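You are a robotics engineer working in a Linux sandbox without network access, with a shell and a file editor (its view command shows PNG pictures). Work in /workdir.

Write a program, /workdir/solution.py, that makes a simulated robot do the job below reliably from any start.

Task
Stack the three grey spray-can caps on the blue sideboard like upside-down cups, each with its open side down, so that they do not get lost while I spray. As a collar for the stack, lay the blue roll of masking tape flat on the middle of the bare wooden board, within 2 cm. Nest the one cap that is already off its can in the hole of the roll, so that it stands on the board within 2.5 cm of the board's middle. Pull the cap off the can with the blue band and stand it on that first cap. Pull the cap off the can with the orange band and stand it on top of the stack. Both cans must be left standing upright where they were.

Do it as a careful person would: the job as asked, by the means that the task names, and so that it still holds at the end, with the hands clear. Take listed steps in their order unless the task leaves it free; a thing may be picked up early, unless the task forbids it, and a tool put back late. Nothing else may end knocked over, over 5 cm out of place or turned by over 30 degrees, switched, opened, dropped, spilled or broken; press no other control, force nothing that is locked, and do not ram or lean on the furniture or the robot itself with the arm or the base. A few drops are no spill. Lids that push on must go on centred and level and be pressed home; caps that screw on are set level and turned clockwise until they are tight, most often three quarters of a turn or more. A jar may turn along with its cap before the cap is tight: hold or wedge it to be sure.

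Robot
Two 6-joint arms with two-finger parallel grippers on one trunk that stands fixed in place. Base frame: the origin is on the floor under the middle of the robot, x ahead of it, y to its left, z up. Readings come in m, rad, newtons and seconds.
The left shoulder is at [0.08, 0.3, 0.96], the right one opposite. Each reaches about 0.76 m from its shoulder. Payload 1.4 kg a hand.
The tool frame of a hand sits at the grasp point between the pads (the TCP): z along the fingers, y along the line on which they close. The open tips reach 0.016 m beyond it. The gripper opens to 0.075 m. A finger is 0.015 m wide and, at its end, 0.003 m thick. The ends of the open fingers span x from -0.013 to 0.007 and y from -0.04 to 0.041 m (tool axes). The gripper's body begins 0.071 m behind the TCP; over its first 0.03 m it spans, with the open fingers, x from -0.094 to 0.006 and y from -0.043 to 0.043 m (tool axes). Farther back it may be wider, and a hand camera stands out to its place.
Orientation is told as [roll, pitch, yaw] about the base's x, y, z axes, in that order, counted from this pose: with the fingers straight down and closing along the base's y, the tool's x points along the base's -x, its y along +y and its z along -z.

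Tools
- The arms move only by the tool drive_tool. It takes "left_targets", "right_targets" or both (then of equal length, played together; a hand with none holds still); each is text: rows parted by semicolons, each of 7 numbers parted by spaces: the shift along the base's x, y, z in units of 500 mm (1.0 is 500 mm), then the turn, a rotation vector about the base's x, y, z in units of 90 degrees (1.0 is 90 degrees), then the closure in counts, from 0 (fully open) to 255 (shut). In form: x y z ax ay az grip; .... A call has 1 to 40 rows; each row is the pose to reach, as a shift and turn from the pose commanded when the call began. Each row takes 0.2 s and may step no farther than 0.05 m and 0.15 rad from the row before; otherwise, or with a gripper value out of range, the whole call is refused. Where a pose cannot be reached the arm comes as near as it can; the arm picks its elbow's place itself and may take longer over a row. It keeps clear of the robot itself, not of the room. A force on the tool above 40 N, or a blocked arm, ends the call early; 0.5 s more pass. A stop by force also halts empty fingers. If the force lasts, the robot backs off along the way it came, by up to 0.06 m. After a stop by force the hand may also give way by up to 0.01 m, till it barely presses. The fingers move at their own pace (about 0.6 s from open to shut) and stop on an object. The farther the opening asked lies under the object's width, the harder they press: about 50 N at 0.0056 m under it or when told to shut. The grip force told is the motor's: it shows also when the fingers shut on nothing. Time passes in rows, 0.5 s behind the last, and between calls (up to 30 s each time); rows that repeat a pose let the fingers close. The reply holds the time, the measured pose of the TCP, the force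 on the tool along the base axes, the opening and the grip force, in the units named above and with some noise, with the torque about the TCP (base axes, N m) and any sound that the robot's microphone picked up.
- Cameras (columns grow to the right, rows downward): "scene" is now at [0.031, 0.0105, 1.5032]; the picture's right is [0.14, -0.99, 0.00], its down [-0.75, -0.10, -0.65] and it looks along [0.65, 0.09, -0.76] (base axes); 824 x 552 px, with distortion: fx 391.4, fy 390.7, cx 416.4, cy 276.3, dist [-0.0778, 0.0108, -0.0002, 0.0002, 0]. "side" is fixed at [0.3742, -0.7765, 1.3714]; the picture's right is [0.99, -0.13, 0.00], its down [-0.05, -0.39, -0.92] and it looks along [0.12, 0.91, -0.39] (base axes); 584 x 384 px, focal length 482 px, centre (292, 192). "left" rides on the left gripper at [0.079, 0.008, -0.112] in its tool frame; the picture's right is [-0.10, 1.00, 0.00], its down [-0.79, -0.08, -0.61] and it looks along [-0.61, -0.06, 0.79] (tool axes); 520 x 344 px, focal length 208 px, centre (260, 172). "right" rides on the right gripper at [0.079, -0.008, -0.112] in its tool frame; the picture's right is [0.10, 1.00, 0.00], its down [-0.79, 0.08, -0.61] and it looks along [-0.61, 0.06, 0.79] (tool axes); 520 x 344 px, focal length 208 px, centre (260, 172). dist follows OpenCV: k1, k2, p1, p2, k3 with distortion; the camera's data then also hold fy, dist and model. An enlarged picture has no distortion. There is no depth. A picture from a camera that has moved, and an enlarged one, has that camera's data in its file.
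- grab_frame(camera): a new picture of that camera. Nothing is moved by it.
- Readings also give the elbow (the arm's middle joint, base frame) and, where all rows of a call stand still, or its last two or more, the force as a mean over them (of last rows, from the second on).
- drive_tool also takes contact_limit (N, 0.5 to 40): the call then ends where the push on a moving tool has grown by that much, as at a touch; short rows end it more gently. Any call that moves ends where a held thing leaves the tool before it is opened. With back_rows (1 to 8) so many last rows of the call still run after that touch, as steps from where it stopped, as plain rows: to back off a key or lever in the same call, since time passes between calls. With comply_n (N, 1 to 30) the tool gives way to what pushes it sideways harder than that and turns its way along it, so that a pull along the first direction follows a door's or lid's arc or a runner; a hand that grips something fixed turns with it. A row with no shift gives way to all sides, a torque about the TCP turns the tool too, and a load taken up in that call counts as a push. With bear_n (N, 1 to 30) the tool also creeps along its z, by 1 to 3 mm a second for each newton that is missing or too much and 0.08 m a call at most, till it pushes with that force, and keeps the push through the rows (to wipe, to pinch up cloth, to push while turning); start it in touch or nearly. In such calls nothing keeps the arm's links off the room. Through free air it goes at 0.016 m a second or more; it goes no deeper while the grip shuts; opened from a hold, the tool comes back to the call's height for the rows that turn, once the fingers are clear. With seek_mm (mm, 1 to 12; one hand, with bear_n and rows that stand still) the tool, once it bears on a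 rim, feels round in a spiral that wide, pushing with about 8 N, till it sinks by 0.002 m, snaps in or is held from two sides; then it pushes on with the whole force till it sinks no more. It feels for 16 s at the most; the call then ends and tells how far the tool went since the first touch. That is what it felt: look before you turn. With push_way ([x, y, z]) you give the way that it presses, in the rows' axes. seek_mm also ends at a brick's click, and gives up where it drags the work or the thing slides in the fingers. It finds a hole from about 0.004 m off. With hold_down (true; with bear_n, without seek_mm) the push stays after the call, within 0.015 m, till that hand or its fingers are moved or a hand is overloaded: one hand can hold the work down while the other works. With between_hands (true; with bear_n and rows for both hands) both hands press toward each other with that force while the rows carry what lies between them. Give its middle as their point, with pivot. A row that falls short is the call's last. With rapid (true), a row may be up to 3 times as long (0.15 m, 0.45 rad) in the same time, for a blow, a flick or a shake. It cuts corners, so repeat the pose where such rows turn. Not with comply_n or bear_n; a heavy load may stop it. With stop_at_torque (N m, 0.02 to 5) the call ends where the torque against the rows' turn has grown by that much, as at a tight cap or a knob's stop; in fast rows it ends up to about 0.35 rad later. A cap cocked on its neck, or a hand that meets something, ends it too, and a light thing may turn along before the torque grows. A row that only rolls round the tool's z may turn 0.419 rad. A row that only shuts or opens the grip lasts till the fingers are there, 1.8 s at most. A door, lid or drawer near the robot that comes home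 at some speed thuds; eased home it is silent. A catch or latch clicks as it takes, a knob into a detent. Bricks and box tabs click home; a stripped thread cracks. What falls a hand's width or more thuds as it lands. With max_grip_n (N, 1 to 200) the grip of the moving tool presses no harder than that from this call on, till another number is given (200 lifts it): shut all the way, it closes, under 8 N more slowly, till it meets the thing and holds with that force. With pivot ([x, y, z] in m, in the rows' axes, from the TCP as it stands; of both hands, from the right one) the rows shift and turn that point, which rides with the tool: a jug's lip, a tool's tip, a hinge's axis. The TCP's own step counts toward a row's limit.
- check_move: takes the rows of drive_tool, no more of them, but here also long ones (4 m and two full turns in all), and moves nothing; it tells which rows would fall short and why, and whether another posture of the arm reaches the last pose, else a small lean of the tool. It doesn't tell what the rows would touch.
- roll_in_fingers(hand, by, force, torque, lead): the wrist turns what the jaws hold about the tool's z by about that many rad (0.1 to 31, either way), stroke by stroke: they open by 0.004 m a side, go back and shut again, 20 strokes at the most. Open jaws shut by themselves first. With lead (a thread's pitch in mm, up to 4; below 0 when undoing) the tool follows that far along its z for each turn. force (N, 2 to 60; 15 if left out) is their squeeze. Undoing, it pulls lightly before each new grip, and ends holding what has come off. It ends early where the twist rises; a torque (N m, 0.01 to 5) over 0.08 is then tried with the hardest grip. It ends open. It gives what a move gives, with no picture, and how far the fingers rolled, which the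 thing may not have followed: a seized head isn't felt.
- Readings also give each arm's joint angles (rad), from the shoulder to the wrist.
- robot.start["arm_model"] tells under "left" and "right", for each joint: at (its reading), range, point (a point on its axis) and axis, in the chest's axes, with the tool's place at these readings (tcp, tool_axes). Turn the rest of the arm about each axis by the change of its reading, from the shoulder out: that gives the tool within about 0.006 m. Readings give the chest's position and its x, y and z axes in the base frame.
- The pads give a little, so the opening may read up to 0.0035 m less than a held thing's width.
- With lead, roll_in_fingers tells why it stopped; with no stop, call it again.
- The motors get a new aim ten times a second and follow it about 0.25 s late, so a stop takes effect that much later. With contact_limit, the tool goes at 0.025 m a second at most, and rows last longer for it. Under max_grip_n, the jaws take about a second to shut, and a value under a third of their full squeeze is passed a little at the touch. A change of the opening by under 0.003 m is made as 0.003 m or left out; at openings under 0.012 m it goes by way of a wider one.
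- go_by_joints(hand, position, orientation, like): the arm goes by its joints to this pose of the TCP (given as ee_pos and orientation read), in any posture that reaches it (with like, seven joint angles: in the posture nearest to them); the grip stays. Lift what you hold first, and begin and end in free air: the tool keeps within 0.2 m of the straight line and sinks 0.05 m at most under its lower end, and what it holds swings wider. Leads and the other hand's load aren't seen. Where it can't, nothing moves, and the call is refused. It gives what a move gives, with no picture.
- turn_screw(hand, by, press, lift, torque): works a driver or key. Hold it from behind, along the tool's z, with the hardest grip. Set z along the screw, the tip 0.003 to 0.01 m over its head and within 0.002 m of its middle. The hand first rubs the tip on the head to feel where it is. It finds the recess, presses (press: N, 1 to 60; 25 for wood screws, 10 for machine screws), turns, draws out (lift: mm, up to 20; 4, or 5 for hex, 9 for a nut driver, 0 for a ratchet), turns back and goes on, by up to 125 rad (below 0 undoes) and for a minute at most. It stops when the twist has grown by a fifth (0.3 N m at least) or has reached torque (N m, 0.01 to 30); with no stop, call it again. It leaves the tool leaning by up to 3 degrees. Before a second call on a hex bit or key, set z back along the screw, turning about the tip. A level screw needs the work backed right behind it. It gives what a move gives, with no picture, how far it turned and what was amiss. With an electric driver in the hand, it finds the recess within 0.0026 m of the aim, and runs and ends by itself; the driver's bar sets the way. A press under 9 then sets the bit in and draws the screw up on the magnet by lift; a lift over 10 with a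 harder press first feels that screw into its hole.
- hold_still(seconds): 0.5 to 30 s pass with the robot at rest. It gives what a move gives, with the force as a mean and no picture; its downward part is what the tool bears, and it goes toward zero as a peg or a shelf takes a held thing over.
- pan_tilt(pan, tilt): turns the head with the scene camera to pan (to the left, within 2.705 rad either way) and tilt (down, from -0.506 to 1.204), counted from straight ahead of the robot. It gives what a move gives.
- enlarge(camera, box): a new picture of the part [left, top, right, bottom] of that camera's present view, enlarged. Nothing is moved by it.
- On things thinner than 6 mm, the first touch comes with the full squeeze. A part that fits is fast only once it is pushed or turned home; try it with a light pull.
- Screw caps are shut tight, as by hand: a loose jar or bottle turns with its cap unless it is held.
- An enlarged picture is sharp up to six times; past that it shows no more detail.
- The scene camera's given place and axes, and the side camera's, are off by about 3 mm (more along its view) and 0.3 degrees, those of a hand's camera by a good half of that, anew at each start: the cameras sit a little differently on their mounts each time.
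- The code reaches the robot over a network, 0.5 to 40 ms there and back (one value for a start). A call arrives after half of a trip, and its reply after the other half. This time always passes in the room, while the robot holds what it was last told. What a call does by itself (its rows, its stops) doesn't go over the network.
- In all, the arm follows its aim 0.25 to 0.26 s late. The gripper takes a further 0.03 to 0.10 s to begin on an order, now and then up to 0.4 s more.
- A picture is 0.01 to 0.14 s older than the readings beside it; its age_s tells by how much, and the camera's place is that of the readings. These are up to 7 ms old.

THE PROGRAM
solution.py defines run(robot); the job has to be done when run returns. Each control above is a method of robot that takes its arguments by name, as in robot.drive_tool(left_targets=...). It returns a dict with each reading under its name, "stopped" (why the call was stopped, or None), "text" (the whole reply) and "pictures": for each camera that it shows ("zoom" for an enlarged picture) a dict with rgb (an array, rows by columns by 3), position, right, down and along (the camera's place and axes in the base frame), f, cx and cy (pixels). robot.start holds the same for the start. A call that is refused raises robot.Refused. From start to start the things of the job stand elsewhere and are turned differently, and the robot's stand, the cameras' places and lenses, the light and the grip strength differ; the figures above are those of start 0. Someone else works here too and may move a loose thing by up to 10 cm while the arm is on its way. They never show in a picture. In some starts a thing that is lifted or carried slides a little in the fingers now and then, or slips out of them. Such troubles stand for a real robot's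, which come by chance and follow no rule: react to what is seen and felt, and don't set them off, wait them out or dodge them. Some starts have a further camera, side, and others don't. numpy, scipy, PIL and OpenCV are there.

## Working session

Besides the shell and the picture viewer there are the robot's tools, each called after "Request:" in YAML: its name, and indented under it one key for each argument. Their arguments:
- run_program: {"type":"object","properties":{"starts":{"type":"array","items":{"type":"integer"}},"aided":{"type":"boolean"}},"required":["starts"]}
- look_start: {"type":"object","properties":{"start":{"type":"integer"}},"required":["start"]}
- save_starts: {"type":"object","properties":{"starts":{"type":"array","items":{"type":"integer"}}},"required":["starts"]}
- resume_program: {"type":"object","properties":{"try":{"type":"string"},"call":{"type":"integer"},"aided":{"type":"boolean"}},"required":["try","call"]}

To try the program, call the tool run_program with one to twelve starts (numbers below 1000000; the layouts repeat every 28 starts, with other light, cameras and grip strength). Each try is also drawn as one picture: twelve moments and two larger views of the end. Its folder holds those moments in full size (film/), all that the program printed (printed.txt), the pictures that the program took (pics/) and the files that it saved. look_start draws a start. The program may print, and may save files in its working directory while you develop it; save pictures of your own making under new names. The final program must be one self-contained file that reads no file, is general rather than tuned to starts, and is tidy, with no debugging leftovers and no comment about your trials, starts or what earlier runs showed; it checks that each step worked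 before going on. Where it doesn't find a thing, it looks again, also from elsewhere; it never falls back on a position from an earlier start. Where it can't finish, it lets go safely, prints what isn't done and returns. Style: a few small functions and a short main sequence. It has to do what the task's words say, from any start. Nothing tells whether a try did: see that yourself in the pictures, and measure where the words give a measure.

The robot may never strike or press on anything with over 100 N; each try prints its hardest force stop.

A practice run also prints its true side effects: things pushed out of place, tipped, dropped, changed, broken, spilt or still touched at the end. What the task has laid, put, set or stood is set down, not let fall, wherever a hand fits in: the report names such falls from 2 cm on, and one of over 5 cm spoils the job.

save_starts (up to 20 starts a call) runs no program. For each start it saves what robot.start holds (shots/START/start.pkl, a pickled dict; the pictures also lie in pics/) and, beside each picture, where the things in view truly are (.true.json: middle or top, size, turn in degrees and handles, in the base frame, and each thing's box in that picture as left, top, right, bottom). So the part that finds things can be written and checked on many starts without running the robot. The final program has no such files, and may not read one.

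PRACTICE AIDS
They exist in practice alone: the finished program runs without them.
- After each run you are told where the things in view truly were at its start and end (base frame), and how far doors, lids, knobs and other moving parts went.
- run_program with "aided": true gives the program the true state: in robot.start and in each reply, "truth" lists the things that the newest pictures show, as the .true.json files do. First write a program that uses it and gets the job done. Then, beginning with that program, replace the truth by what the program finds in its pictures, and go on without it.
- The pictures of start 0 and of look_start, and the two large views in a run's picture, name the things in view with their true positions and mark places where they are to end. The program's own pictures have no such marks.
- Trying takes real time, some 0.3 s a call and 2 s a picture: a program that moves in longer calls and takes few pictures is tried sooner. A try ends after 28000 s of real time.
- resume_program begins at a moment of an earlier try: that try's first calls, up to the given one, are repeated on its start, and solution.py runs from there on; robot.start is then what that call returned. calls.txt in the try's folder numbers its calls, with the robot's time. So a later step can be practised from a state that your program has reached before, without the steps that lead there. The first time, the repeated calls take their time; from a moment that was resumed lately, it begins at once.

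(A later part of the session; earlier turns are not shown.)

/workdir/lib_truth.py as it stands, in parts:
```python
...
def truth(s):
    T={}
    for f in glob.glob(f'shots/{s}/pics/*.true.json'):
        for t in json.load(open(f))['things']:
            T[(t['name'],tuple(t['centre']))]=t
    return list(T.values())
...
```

View /workdir/runs/024_start5/film.png

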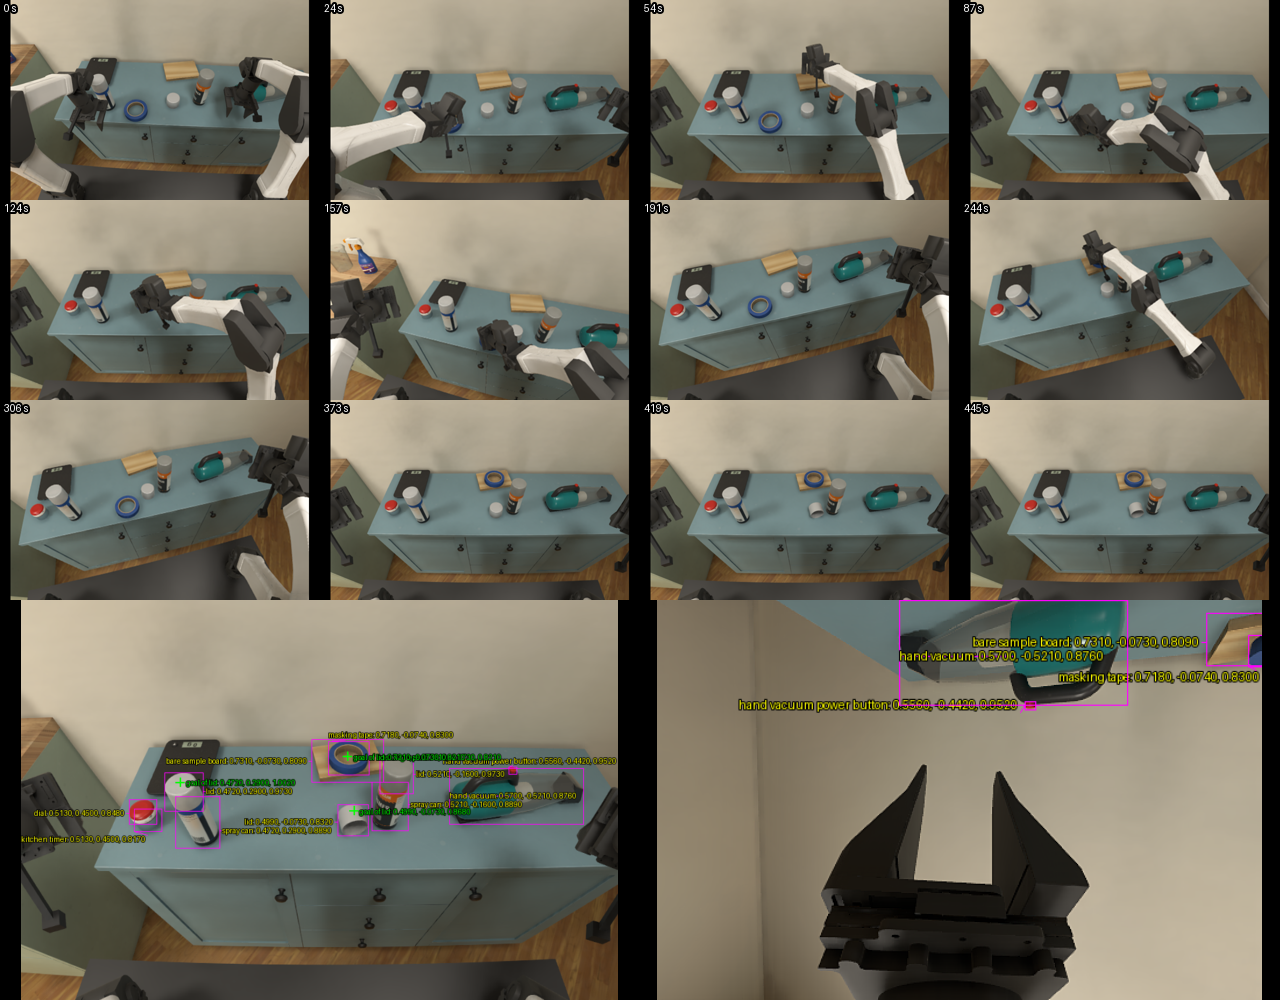

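```bash
cd /workdir && awk '{n=substr($1,2)+0} n>=135' runs/024_start5/log.txt | cut -c1-170 | grep -v TRUTH | grep -v 'scene' | awk '{n=substr($1,2)+0} (n>=160 && n<=186) || (n>=225 && n<=232) || (n>=300&& n<=346)' | grep -v "fit TAPE" | head -120; grep -n 'BOARD scene' runs/024_start5/log.txt | sed -n '5,12p'
```

```text
#160 223s     T ('maskin', [0.72, -0.075, 0.845], 4)
#160 223s SHORT right hand out of reach, approached as far as the arm can: row 1 (row 1: the arm is stretched; short by 0.008 m and 0.017 rad)
#161 224s     T ('maskin', [0.719, -0.076, 0.838], 4)
#161 224s SHORT right hand out of reach, approached as far as the arm can: row 1 (row 1: the arm is stretched; short by 0.008 m and 0.017 rad)
#162 225s     T ('maskin', [0.718, -0.076, 0.844], 4)
#162 225s SHORT right hand out of reach, approached as far as the arm can: row 1 (row 1: the arm is stretched; short by 0.008 m and 0.017 rad)
#163 226s     T ('maskin', [0.718, -0.077, 0.843], 4)
#163 226s SHORT right hand out of reach, approached as far as the arm can: row 1 (row 1: the arm is stretched; short by 0.008 m and 0.017 rad)
#164 226s SHORT right hand out of reach, approached as far as the arm can: row 1 (row 1: the arm is stretched; short by 0.01 m and 0.017 rad)
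#165 227s SHORT right hand out of reach, approached as far as the arm can: row 1 (row 1: the arm is stretched; short by 0.01 m and 0.017 rad)
#166 228s SHORT right hand out of reach, approached as far as the arm can: row 1 (row 1: the arm is stretched; short by 0.01 m and 0.017 rad)
#167 228s SHORT right hand out of reach, approached as far as the arm can: row 1 (row 1: the arm is stretched; short by 0.011 m and 0.017 rad)
#168 229s SHORT right hand out of reach, approached as far as the arm can: row 1 (row 1: the arm is stretched; short by 0.011 m and 0.017 rad)
#168 229s   settle r [ 0.717 -0.032  0.864] yt [14. 51.] calls 12 miss [-15.5  -2.7  -5.5] lead [5. 1. 1.] slack -23
#170 229s   fit BOARD hand [ 0.7341 -0.0715  0.8014] d [3.6 1.  1.4] tilt 0.2 q 1.00
#170 229s > set_down right
#171 230s SHORT right hand out of reach, approached as far as the arm can: row 1 (row 1: the arm is stretched; short by 0.008 m and 0.035 rad)
#172 231s SHORT right hand out of reach, approached as far as the arm can: row 1 (row 1: the arm is stretched; short by 0.01 m and 0.035 rad)
#173 232s SHORT right hand out of reach, approached as far as the arm can: row 1 (row 1: the arm is stretched; short by 0.011 m and 0.035 rad)
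#174 232s SHORT right hand out of reach, approached as far as the arm can: row 1 (row 1: the arm is stretched; short by 0.01 m and 0.035 rad)
#175 233s SHORT right hand out of reach, approached as far as the arm can: row 1 (row 1: the arm is stretched; short by 0.01 m and 0.035 rad)
#176 234s SHORT right hand out of reach, approached as far as the arm can: row 1 (row 1: the arm is stretched; short by 0.01 m and 0.035 rad)
#177 234s SHORT right hand out of reach, approached as far as the arm can: row 1 (row 1: the arm is stretched; short by 0.01 m and 0.035 rad)
#178 235s SHORT right hand out of reach, approached as far as the arm can: row 1 (row 1: the arm is stretched; short by 0.011 m and 0.035 rad)
#179 236s     T ('maskin', [0.718, -0.078, 0.843], 4)
#179 236s SHORT right hand out of reach, approached as far as the arm can: row 1 (row 1: the arm is stretched; short by 0.011 m and 0.035 rad)
#180 237s SHORT right hand out of reach, approached as far as the arm can: row 1 (row 1: the arm is stretched; short by 0.01 m and 0.035 rad)
#181 237s SHORT right hand out of reach, approached as far as the arm can: row 1 (row 1: the arm is stretched; short by 0.011 m and 0.035 rad)
#182 238s SHORT right hand out of reach, approached as far as the arm can: row 1 (row 1: the arm is stretched; short by 0.011 m and 0.035 rad)
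#182 238s   settle r [ 0.714 -0.03   0.857] yt [14. 49.] calls 12 miss [-15.7  -5.7   0.1] lead [5. 1. 1.] slack -30
#183 239s SHORT right hand out of reach, approached as far as the arm can: row 1 (row 1: the arm is stretched; short by 0.009 m and 0.035 rad)
#184 240s SHORT right hand out of reach, approached as far as the arm can: row 1 (row 1: the arm is stretched; short by 0.008 m and 0.035 rad)
#185 240s SHORT right hand out of reach, approached as far as the arm can: row 1 (row 1: the arm is stretched; short by 0.009 m and 0.035 rad)
#186 241s SHORT right hand out of reach, approached as far as the arm can: row 1 (row 1: the arm is stretched; short by 0.009 m and 0.035 rad)
#225 269s SHORT right hand out of reach, approached as far as the arm can: row 1 (row 1: the arm is stretched; short by 0.011 m and 0.035 rad)
#226 270s SHORT right hand out of reach, approached as far as the arm can: row 1 (row 1: the arm is stretched; short by 0.01 m and 0.035 rad)
#227 271s SHORT right hand out of reach, approached as far as the arm can: row 1 (row 1: the arm is stretched; short by 0.01 m and 0.035 rad)
#227 271s TROUBLE the right hand found nothing to stand its load on
#227 271s > park left
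#227 271s > put_aside right
#227 271s   route r [0.409 0.07  0.862] [42. 49.] n 25 cost 24.4 24.4 0.0 cpu 1.3
#228 284s     T ('maskin', [0.455, 0.023, 0.949], 2) ('lid', [0.504, -0.072, 0.826], 0) ('spray ', [0.521, -0.159, 0.889], 0) ('lid', [0.521, -0.159, 0.973], 0)
#229 286s     T ('maskin', [0.445, 0.032, 0.852], 1)
#230 286s > set_down right
#231 287s     T ('maskin', [0.446, 0.035, 0.822], 1)
#232 288s     T ('maskin', [0.447, 0.037, 0.823], 0)
#232 288s   settle r [0.409 0.07  0.839] yt [42. 49.] calls 2 miss [-0.9 -0.9 -1.6] lead [ 4.  8. -1.] slack 114
#300 357s SHORT right hand out of reach, approached as far as the arm can: row 1 (row 1: the arm is stretched; short by 0.004 m and 0.0 rad)
#302 359s     T ('maskin', [0.731, -0.072, 0.831], 1) ('spray ', [0.528, -0.169, 0.893], 7) ('lid', [0.533, -0.177, 0.976], 7)
#302 359s   down r calls 16 miss [-4.4 -1.8  0. ] lead [15.  2. -6.] F [11.2, 6.1, 1.3]
#302 359s > let_go right
#303 361s     T ('maskin', [0.731, -0.071, 0.83], 0) ('spray ', [0.528, -0.168, 0.893], 7)
#303 361s   grip r (0.042,) -> 0.0423 0.1
#304 363s     T ('maskin', [0.718, -0.074, 0.83], 0) ('lid', [0.503, -0.072, 0.826], 0) ('spray ', [0.522, -0.16, 0.889], 0) ('lid', [0.522, -0.16, 0.973], 0)
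#304 363s > park left
#304 363s > park right
#304 363s   route r [ 0.3  -0.42  1.08] [-27.  60.] n 32 cost 0.6 0.6 0.0 cpu 1.5
#311 373s TROUBLE the board was not found
#311 373s > park left
#311 373s > park right
#319 377s SURVEY board [ 0.7294 -0.0739] tape [ 0.7164 -0.0748  0.818 ] stack [] loose [array([ 0.5011, -0.0728,  0.8   ])] {'orange': (array([ 0.5197, -0.1603]), True), 
#319 377s > lay_tape
#319 377s > shut_on right
#319 377s   route r [ 0.694 -0.031  0.896] [ 9. 64.] n 35 cost 0.0 0.9 0.9 cpu 1.3
#321 392s   corr r [-2.  2.  1.] [-0.1  0.3  0.2]
#322 393s     T ('lid', [0.536, -0.063, 0.839], 71)
#323 394s     T ('lid', [0.532, -0.064, 0.832], 90)
#324 395s     T ('lid', [0.529, -0.065, 0.832], 90) ('spray ', [0.523, -0.16, 0.889], 0) ('lid', [0.523, -0.161, 0.973], 0)
#325 395s     T ('lid', [0.528, -0.065, 0.832], 90) ('lid', [0.523, -0.16, 0.973], 0)
#328 398s   settle r [ 0.709 -0.028  0.867] yt [ 9. 64.] calls 7 miss [ 0.7  1.  -0.2] lead [18. 12. 11.] slack 23
#330 398s     T ('lid', [0.527, -0.065, 0.832], 90) ('spray ', [0.523, -0.161, 0.89], 1) ('lid', [0.523, -0.163, 0.973], 1)
#331 399s     T ('lid', [0.523, -0.162, 0.973], 1)
#331 399s TROUBLE the right arm is held up
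#331 399s > let_go right
#332 400s     T ('spray ', [0.523, -0.16, 0.89], 1) ('lid', [0.523, -0.161, 0.973], 1)
#332 400s   grip r (0.042,) -> 0.0423 0.0
#333 403s     T ('lid', [0.499, -0.073, 0.832], 90)
#333 403s > park left
#333 403s > park right
#333 403s   route r [ 0.3  -0.42  1.08] [-27.  60.] n 29 cost 0.3 0.3 0.0 cpu 1.7
#345 412s TROUBLE the cap was not found
#345 412s > park left
#345 412s > park right
300:#248 307s   fit BOARD scene [ 0.7321 -0.0734  0.7978] d [ 2.1 -3.4 -2.2] tilt 0.0 q 0.99
388:#308 373s   fit BOARD scene [ 0.7301 -0.0744  0.798 ] d [10.1 -4.4 -2. ] tilt 0.0 q 0.43
389:#309 373s   fit BOARD scene [ 0.6604 -0.0664  0.8002] d [0.4 3.6 0.2] tilt 0.0 q 0.03
390:#310 373s   fit BOARD scene [ 0.743  -0.0711  0.7998] d [-27.   -1.1  -0.2] tilt 0.0 q 0.31
391:#311 373s   fit BOARD scene [ 0.7035 -0.1095  0.8002] d [23.5 10.5  0.2] tilt 0.0 q 0.06
395:#314 377s   fit BOARD scene [ 0.7311 -0.0741  0.7983] d [11.1 -4.1 -1.7] tilt 0.0 q 0.88
428:#337 412s   fit BOARD scene [ 0.7325 -0.0729  0.7984] d [12.5 -2.9 -1.6] tilt 0.0 q 0.91
444:#348 419s   fit BOARD scene [ 0.7316 -0.0735  0.7982] d [11.6 -3.5 -1.8] tilt 0.0 q 0.99
```

```bash
cd /workdir && awk '{n=substr($1,2)+0} n>=139 && n<=160' runs/024_start5/log.txt | cut -c1-170 | grep -v TRUTH | grep -v scene;  awk '{n=substr($1,2)+0} n>=253 && n<=302' runs/024_start5/log.txt | cut -c1-170 | grep -v TRUTH | grep -v scene | grep -v SHORT| tail -32; cat lib_truth.py; cat t17.py
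```

```text
#139 191s SURVEY board [ 0.7304 -0.0725] tape [0.4574 0.0744 0.8   ] stack [] loose [array([ 0.5119, -0.0727,  0.8   ])] {'orange': (array([ 0.5205, -0.1602]), True), 'bl
#139 191s > lay_tape
#139 191s > shut_on right
#139 191s   route r [0.414 0.098 0.878] [43. 62.] n 29 cost 0.0 0.0 0.0 cpu 1.3
#141 204s   fit TAPE hand [0.4542 0.0765 0.8001] d [-3.2  2.1  0.1] tilt 0.3 q 1.00
#141 204s   corr r [-1. -4.  1.] [ 0.1  0.3 -0.1]
#145 208s   settle r [0.425 0.109 0.849] yt [43. 62.] calls 4 miss [0.2 1.  0.3] lead [-2.  1. -6.] slack 99
#146 208s   fit TAPE hand [0.4566 0.0745 0.8003] d [-0.8  0.1  0.3] tilt 0.2 q 0.99
#147 209s   settle r [0.425 0.109 0.823] yt [43. 62.] calls 1 miss [-0.3  0.7  0.4] lead [-1. -0. -6.] slack 92
#148 209s   fit TAPE hand [0.4577 0.0746 0.8003] d [0.3 0.1 0.3] tilt 0.0 q 0.99
#149 211s     T ('maskin', [0.456, 0.078, 0.813], 0)
#149 211s   grip r (0, 30) -> 0.0192 31.0
#150 211s   fit TAPE hand [0.4553 0.0787 0.8002] d [-2.1  4.3  0.2] tilt 0.1 q 1.00
#151 213s     T ('maskin', [0.449, 0.07, 0.822], 3)
#152 214s     T ('maskin', [0.456, 0.08, 0.844], 0)
#152 214s   settle r [0.424 0.109 0.858] yt [43. 62.] calls 2 miss [ 0.5  1.4 -2.6] lead [ 4.  6. 21.] slack 103
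#153 214s   fit TAPE hand [0.4555 0.0805 0.8323] d [-0.3  0.3 -0.2] tilt 0.0 q 0.97
#153 214s   route r [ 0.69  -0.038  0.881] [14. 62.] n 18 cost 0.0 7.9 7.9 cpu 1.4
#154 220s     T ('maskin', [0.709, -0.078, 0.866], 12) ('lid', [0.514, -0.073, 0.826], 0)
#155 220s   fit TAPE hand [ 0.7033 -0.0776  0.853 ] d [ 6.7  2.9 -3.5] tilt 11.1 q 0.67
#156 220s   fit BOARD hand [ 0.7294 -0.075   0.7994] d [-1.  -2.5 -0.6] tilt 0.7 q 1.00
#156 220s   corr r [-2.  1.  1.] [-0.3  0.1  0.6]
#157 221s     T ('maskin', [0.719, -0.075, 0.837], 4) ('lid', [0.514, -0.072, 0.826], 0) ('spray ', [0.523, -0.163, 0.89], 2) ('lid', [0.525, -0.165, 0.974], 2)
#157 221s SHORT right hand out of reach, approached as far as the arm can: row 3 (row 3: the arm is stretched; short by 0.005 m and 0.017 rad)
#158 222s     T ('maskin', [0.722, -0.074, 0.849], 5) ('lid', [0.513, -0.072, 0.826], 0)
#158 222s SHORT right hand out of reach, approached as far as the arm can: row 1 (row 1: the arm is stretched; short by 0.006 m and 0.035 rad)
#159 223s     T ('maskin', [0.721, -0.075, 0.839], 4)
#159 223s SHORT right hand out of reach, approached as far as the arm can: row 1 (row 1: the arm is stretched; short by 0.007 m and 0.035 rad)
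#160 223s     T ('maskin', [0.72, -0.075, 0.845], 4)
#160 223s SHORT right hand out of reach, approached as far as the arm can: row 1 (row 1: the arm is stretched; short by 0.008 m and 0.017 rad)
#269 336s   fit TAPE hand [ 0.697  -0.0816  0.8623] d [0.1 0.1 0.1] tilt 0.1 q 0.97
#270 336s   fit BOARD hand [ 0.7291 -0.0766  0.7996] d [-0.8 -3.4 -0.4] tilt 0.5 q 1.00
#270 336s   corr r [-1.  2.  1.] [-0.3 -0.1  0.4]
#271 338s     T ('maskin', [0.723, -0.075, 0.84], 2) ('spray ', [0.527, -0.165, 0.892], 5) ('lid', [0.531, -0.17, 0.975], 5)
#272 338s     T ('maskin', [0.727, -0.073, 0.851], 0) ('spray ', [0.525, -0.164, 0.891], 4) ('lid', [0.529, -0.168, 0.975], 4)
#272 338s   settle r [ 0.715 -0.031  0.861] yt [14. 56.] calls 2 miss [-1.3  1.1  2.1] lead [ 6.  1. -7.] slack -2
#273 338s   fit TAPE hand [ 0.7281 -0.0717  0.8396] d [-0.6  0.3 -0.3] tilt 0.1 q 0.98
#274 338s   fit BOARD hand [ 0.7339 -0.0704  0.8007] d [4.  2.8 0.7] tilt 0.4 q 0.99
#274 338s > set_down right
#276 340s     T ('maskin', [0.727, -0.073, 0.85], 0) ('spray ', [0.526, -0.164, 0.891], 4)
#277 341s     T ('maskin', [0.728, -0.074, 0.851], 0)
#278 342s     T ('maskin', [0.728, -0.074, 0.851], 1)
#279 342s     T ('maskin', [0.729, -0.074, 0.852], 1)
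#280 343s     T ('lid', [0.529, -0.169, 0.975], 4)
#281 344s     T ('maskin', [0.73, -0.073, 0.852], 1)
#282 344s     T ('maskin', [0.73, -0.073, 0.851], 1) ('spray ', [0.526, -0.165, 0.892], 4) ('lid', [0.53, -0.17, 0.975], 4)
#283 345s     T ('maskin', [0.73, -0.073, 0.848], 1) ('spray ', [0.527, -0.166, 0.892], 5) ('lid', [0.532, -0.172, 0.975], 5)
#284 346s     T ('maskin', [0.73, -0.072, 0.847], 1) ('lid', [0.532, -0.171, 0.975], 5)
#285 346s     T ('maskin', [0.729, -0.073, 0.847], 1)
#286 347s   settle r [ 0.715 -0.031  0.854] yt [14. 56.] calls 12 miss [-3.6 -1.1  3.8] lead [ 6.  1. -7.] slack -5
#288 349s     T ('maskin', [0.73, -0.072, 0.846], 1)
#289 349s     T ('maskin', [0.73, -0.072, 0.845], 1)
#291 351s     T ('maskin', [0.731, -0.071, 0.846], 1)
#292 352s     T ('maskin', [0.732, -0.071, 0.846], 1)
#293 352s     T ('maskin', [0.731, -0.071, 0.847], 1)
#295 354s     T ('maskin', [0.729, -0.072, 0.847], 1)
#296 355s     T ('maskin', [0.728, -0.073, 0.844], 1)
#297 355s     T ('maskin', [0.73, -0.071, 0.846], 1)
#299 357s     T ('maskin', [0.73, -0.071, 0.845], 1)
#302 359s     T ('maskin', [0.731, -0.072, 0.831], 1) ('spray ', [0.528, -0.169, 0.893], 7) ('lid', [0.533, -0.177, 0.976], 7)
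#302 359s   down r calls 16 miss [-4.4 -1.8  0. ] lead [15.  2. -6.] F [11.2, 6.1, 1.3]
#302 359s > let_go right
import json,pickle,glob,numpy as np
def truth(s):
    T={}
    for f in glob.glob(f'shots/{s}/pics/*.true.json'):
        for t in json.load(open(f))['things']:
            T[(t['name'],tuple(t['centre']))]=t
    return list(T.values())
def start(s): return pickle.load(open(f'shots/{s}/start.pkl','rb'))
from t13 import *
def d(arm,tool,posts,grip):
    n=level_numbers(tool);c,r,sl=arm.balls(tool)
    cost=max(pose_cost(arm,backed(tool,*st),posts) for st in [(0,0)]+grip.stages)
    return 'y%4d t%2d s%3d g%3d c%4.1f'%(np.degrees(n[3]),np.degrees(n[4]).round(),sl*1e3,gap_to_posts(c,r,posts)*1e3,cost)
for s in map(int,sys.argv[1:]) if sys.argv[1:] else range(28):
    w,arms=world(s);goal=w.board.p+BOARD_H*UP;w.tape=Pose(goal);w.loose=[];w.stack=[Pose(goal)]
    for name in('blue','orange'):
        h,p=arms if name=='blue' else arms[::-1];can=w.cans[name];posts=w.posts(without=[can]);t=time.time()
        spot,pick,hold,pull,put=plan_pull(h,p,can)
        gap=gap_to_balls(*p.balls(pull)[:2],*h.balls(hold)[:2])
        print('%2d'%s,name[0],'%.2f %5.2f'%tuple(spot[:2]),'|',d(h,pick,posts,CAN_GRIP),'|',d(h,hold,posts,CAN_GRIP)[:19],'|',d(p,pull,posts,PULL_GRIP),'hh%3d'%(gap*1e3),'|',d(p,put,w.posts(without=w.stack+[w.tape]),PULL_GRIP) if put else 'aside','%.0fs'%(time.time()-t))
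        w.capped[name]=False;w.stack.append(w.stack[-1]+CAP_H*UP)
```

```bash
cd /workdir && ls runs/024_start5/film; python3 - <<'EOF'
import sys;sys.path.insert(0,'/workdir')
from lib_truth import *
import numpy as np
for s in range(28):
    T=truth(s);g=lambda n:[t['centre'][:2] for t in T if t['name']==n]
    b,o=sorted(g('spray can'),key=lambda t:-t[1]);lid=[t['centre'][:2] for t in T if t['name']=='lid' and t['centre'][2]<.9][0]
    bd=g('bare sample board')[0]
    print(s,'board',bd,'L %.3f R %.3f'%(np.hypot(bd[0]-.06,bd[1]-.3),np.hypot(bd[0]-.06,bd[1]+.3)),'tape',g('masking tape')[0],'cap',lid,'blue',b,'orange',o)
EOF
```

```text
00_0s.png
01_24s.png
02_54s.png
03_87s.png
04_124s.png
05_157s.png
06_191s.png
07_244s.png
08_306s.png
09_373s.png
10_419s.png
11_445s.png
0 board [0.649, -0.065] L 0.693 R 0.634 tape [0.41, 0.242] cap [0.44, -0.03] blue [0.568, 0.252] orange [0.551, -0.222]
1 board [0.647, -0.116] L 0.719 R 0.615 tape [0.478, 0.012] cap [0.46, -0.139] blue [0.595, 0.091] orange [0.432, -0.238]
2 board [0.625, -0.028] L 0.653 R 0.627 tape [0.393, 0.141] cap [0.456, -0.03] blue [0.542, 0.22] orange [0.402, -0.178]
3 board [0.645, 0.033] L 0.643 R 0.673 tape [0.446, 0.001] cap [0.46, -0.126] blue [0.449, 0.131] orange [0.511, -0.205]
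4 board [0.655, 0.04] L 0.649 R 0.685 tape [0.458, 0.023] cap [0.46, -0.104] blue [0.491, 0.164] orange [0.577, -0.186]
5 board [0.731, -0.073] L 0.768 R 0.708 tape [0.445, 0.148] cap [0.503, -0.03] blue [0.472, 0.29] orange [0.527, -0.163]
6 board [0.691, 0.03] L 0.686 R 0.712 tape [0.423, 0.005] cap [0.46, -0.102] blue [0.445, 0.166] orange [0.495, -0.202]
7 board [0.619, 0.082] L 0.600 R 0.677 tape [0.392, 0.026] cap [0.41, -0.078] blue [0.389, 0.293] orange [0.517, -0.133]
8 board [0.683, 0.104] L 0.653 R 0.743 tape [0.446, 0.061] cap [0.46, -0.097] blue [0.411, 0.205] orange [0.483, -0.228]
9 board [0.628, -0.057] L 0.671 R 0.618 tape [0.445, 0.066] cap [0.46, -0.085] blue [0.533, 0.206] orange [0.449, -0.229]
10 board [0.699, -0.035] L 0.721 R 0.692 tape [0.475, 0.014] cap [0.46, -0.093] blue [0.417, 0.182] orange [0.412, -0.185]
11 board [0.648, 0.01] L 0.656 R 0.665 tape [0.431, 0.038] cap [0.41, -0.112] blue [0.41, 0.246] orange [0.547, -0.209]
12 board [0.669, -0.146] L 0.755 R 0.628 tape [0.455, -0.076] cap [0.46, -0.21] blue [0.623, 0.053] orange [0.549, -0.312]
13 board [0.699, -0.045] L 0.726 R 0.688 tape [0.463, 0.042] cap [0.46, -0.076] blue [0.494, 0.275] orange [0.517, -0.191]
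14 board [0.646, 0.048] L 0.638 R 0.682 tape [0.45, 0.189] cap [0.46, 0.046] blue [0.511, 0.325] orange [0.498, -0.071]
15 board [0.687, 0.102] L 0.658 R 0.745 tape [0.48, 0.057] cap [0.46, -0.065] blue [0.481, 0.187] orange [0.607, -0.122]
16 board [0.639, -0.023] L 0.663 R 0.642 tape [0.371, 0.1] cap [0.361, -0.03] blue [0.389, 0.296] orange [0.387, -0.172]
17 board [0.653, 0.007] L 0.661 R 0.668 tape [0.438, -0.008] cap [0.46, -0.124] blue [0.445, 0.172] orange [0.519, -0.261]
18 board [0.654, 0.066] L 0.638 R 0.698 tape [0.47, 0.069] cap [0.46, -0.061] blue [0.474, 0.186] orange [0.415, -0.207]
19 board [0.675, 0.045] L 0.666 R 0.705 tape [0.449, 0.122] cap [0.46, -0.024] blue [0.625, 0.198] orange [0.41, -0.174]
20 board [0.634, -0.009] L 0.652 R 0.644 tape [0.404, 0.008] cap [0.41, -0.123] blue [0.368, 0.242] orange [0.527, -0.204]
21 board [0.648, 0.063] L 0.634 R 0.691 tape [0.411, 0.204] cap [0.41, 0.01] blue [0.543, 0.246] orange [0.429, -0.082]
22 board [0.627, -0.102] L 0.695 R 0.601 tape [0.429, -0.029] cap [0.41, -0.15] blue [0.431, 0.089] orange [0.425, -0.238]
23 board [0.663, 0.027] L 0.662 R 0.686 tape [0.421, 0.1] cap [0.411, -0.03] blue [0.541, 0.211] orange [0.529, -0.199]
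24 board [0.698, -0.053] L 0.729 R 0.684 tape [0.491, 0.142] cap [0.46, -0.062] blue [0.478, 0.286] orange [0.462, -0.182]
25 board [0.664, -0.006] L 0.677 R 0.672 tape [0.462, 0.074] cap [0.46, -0.053] blue [0.539, 0.198] orange [0.531, -0.204]
26 board [0.655, -0.143] L 0.742 R 0.615 tape [0.45, -0.02] cap [0.46, -0.172] blue [0.423, 0.132] orange [0.437, -0.309]
27 board [0.655, 0.207] L 0.602 R 0.782 tape [0.463, 0.137] cap [0.46, 0.028] blue [0.471, 0.296] orange [0.551, -0.117]
```

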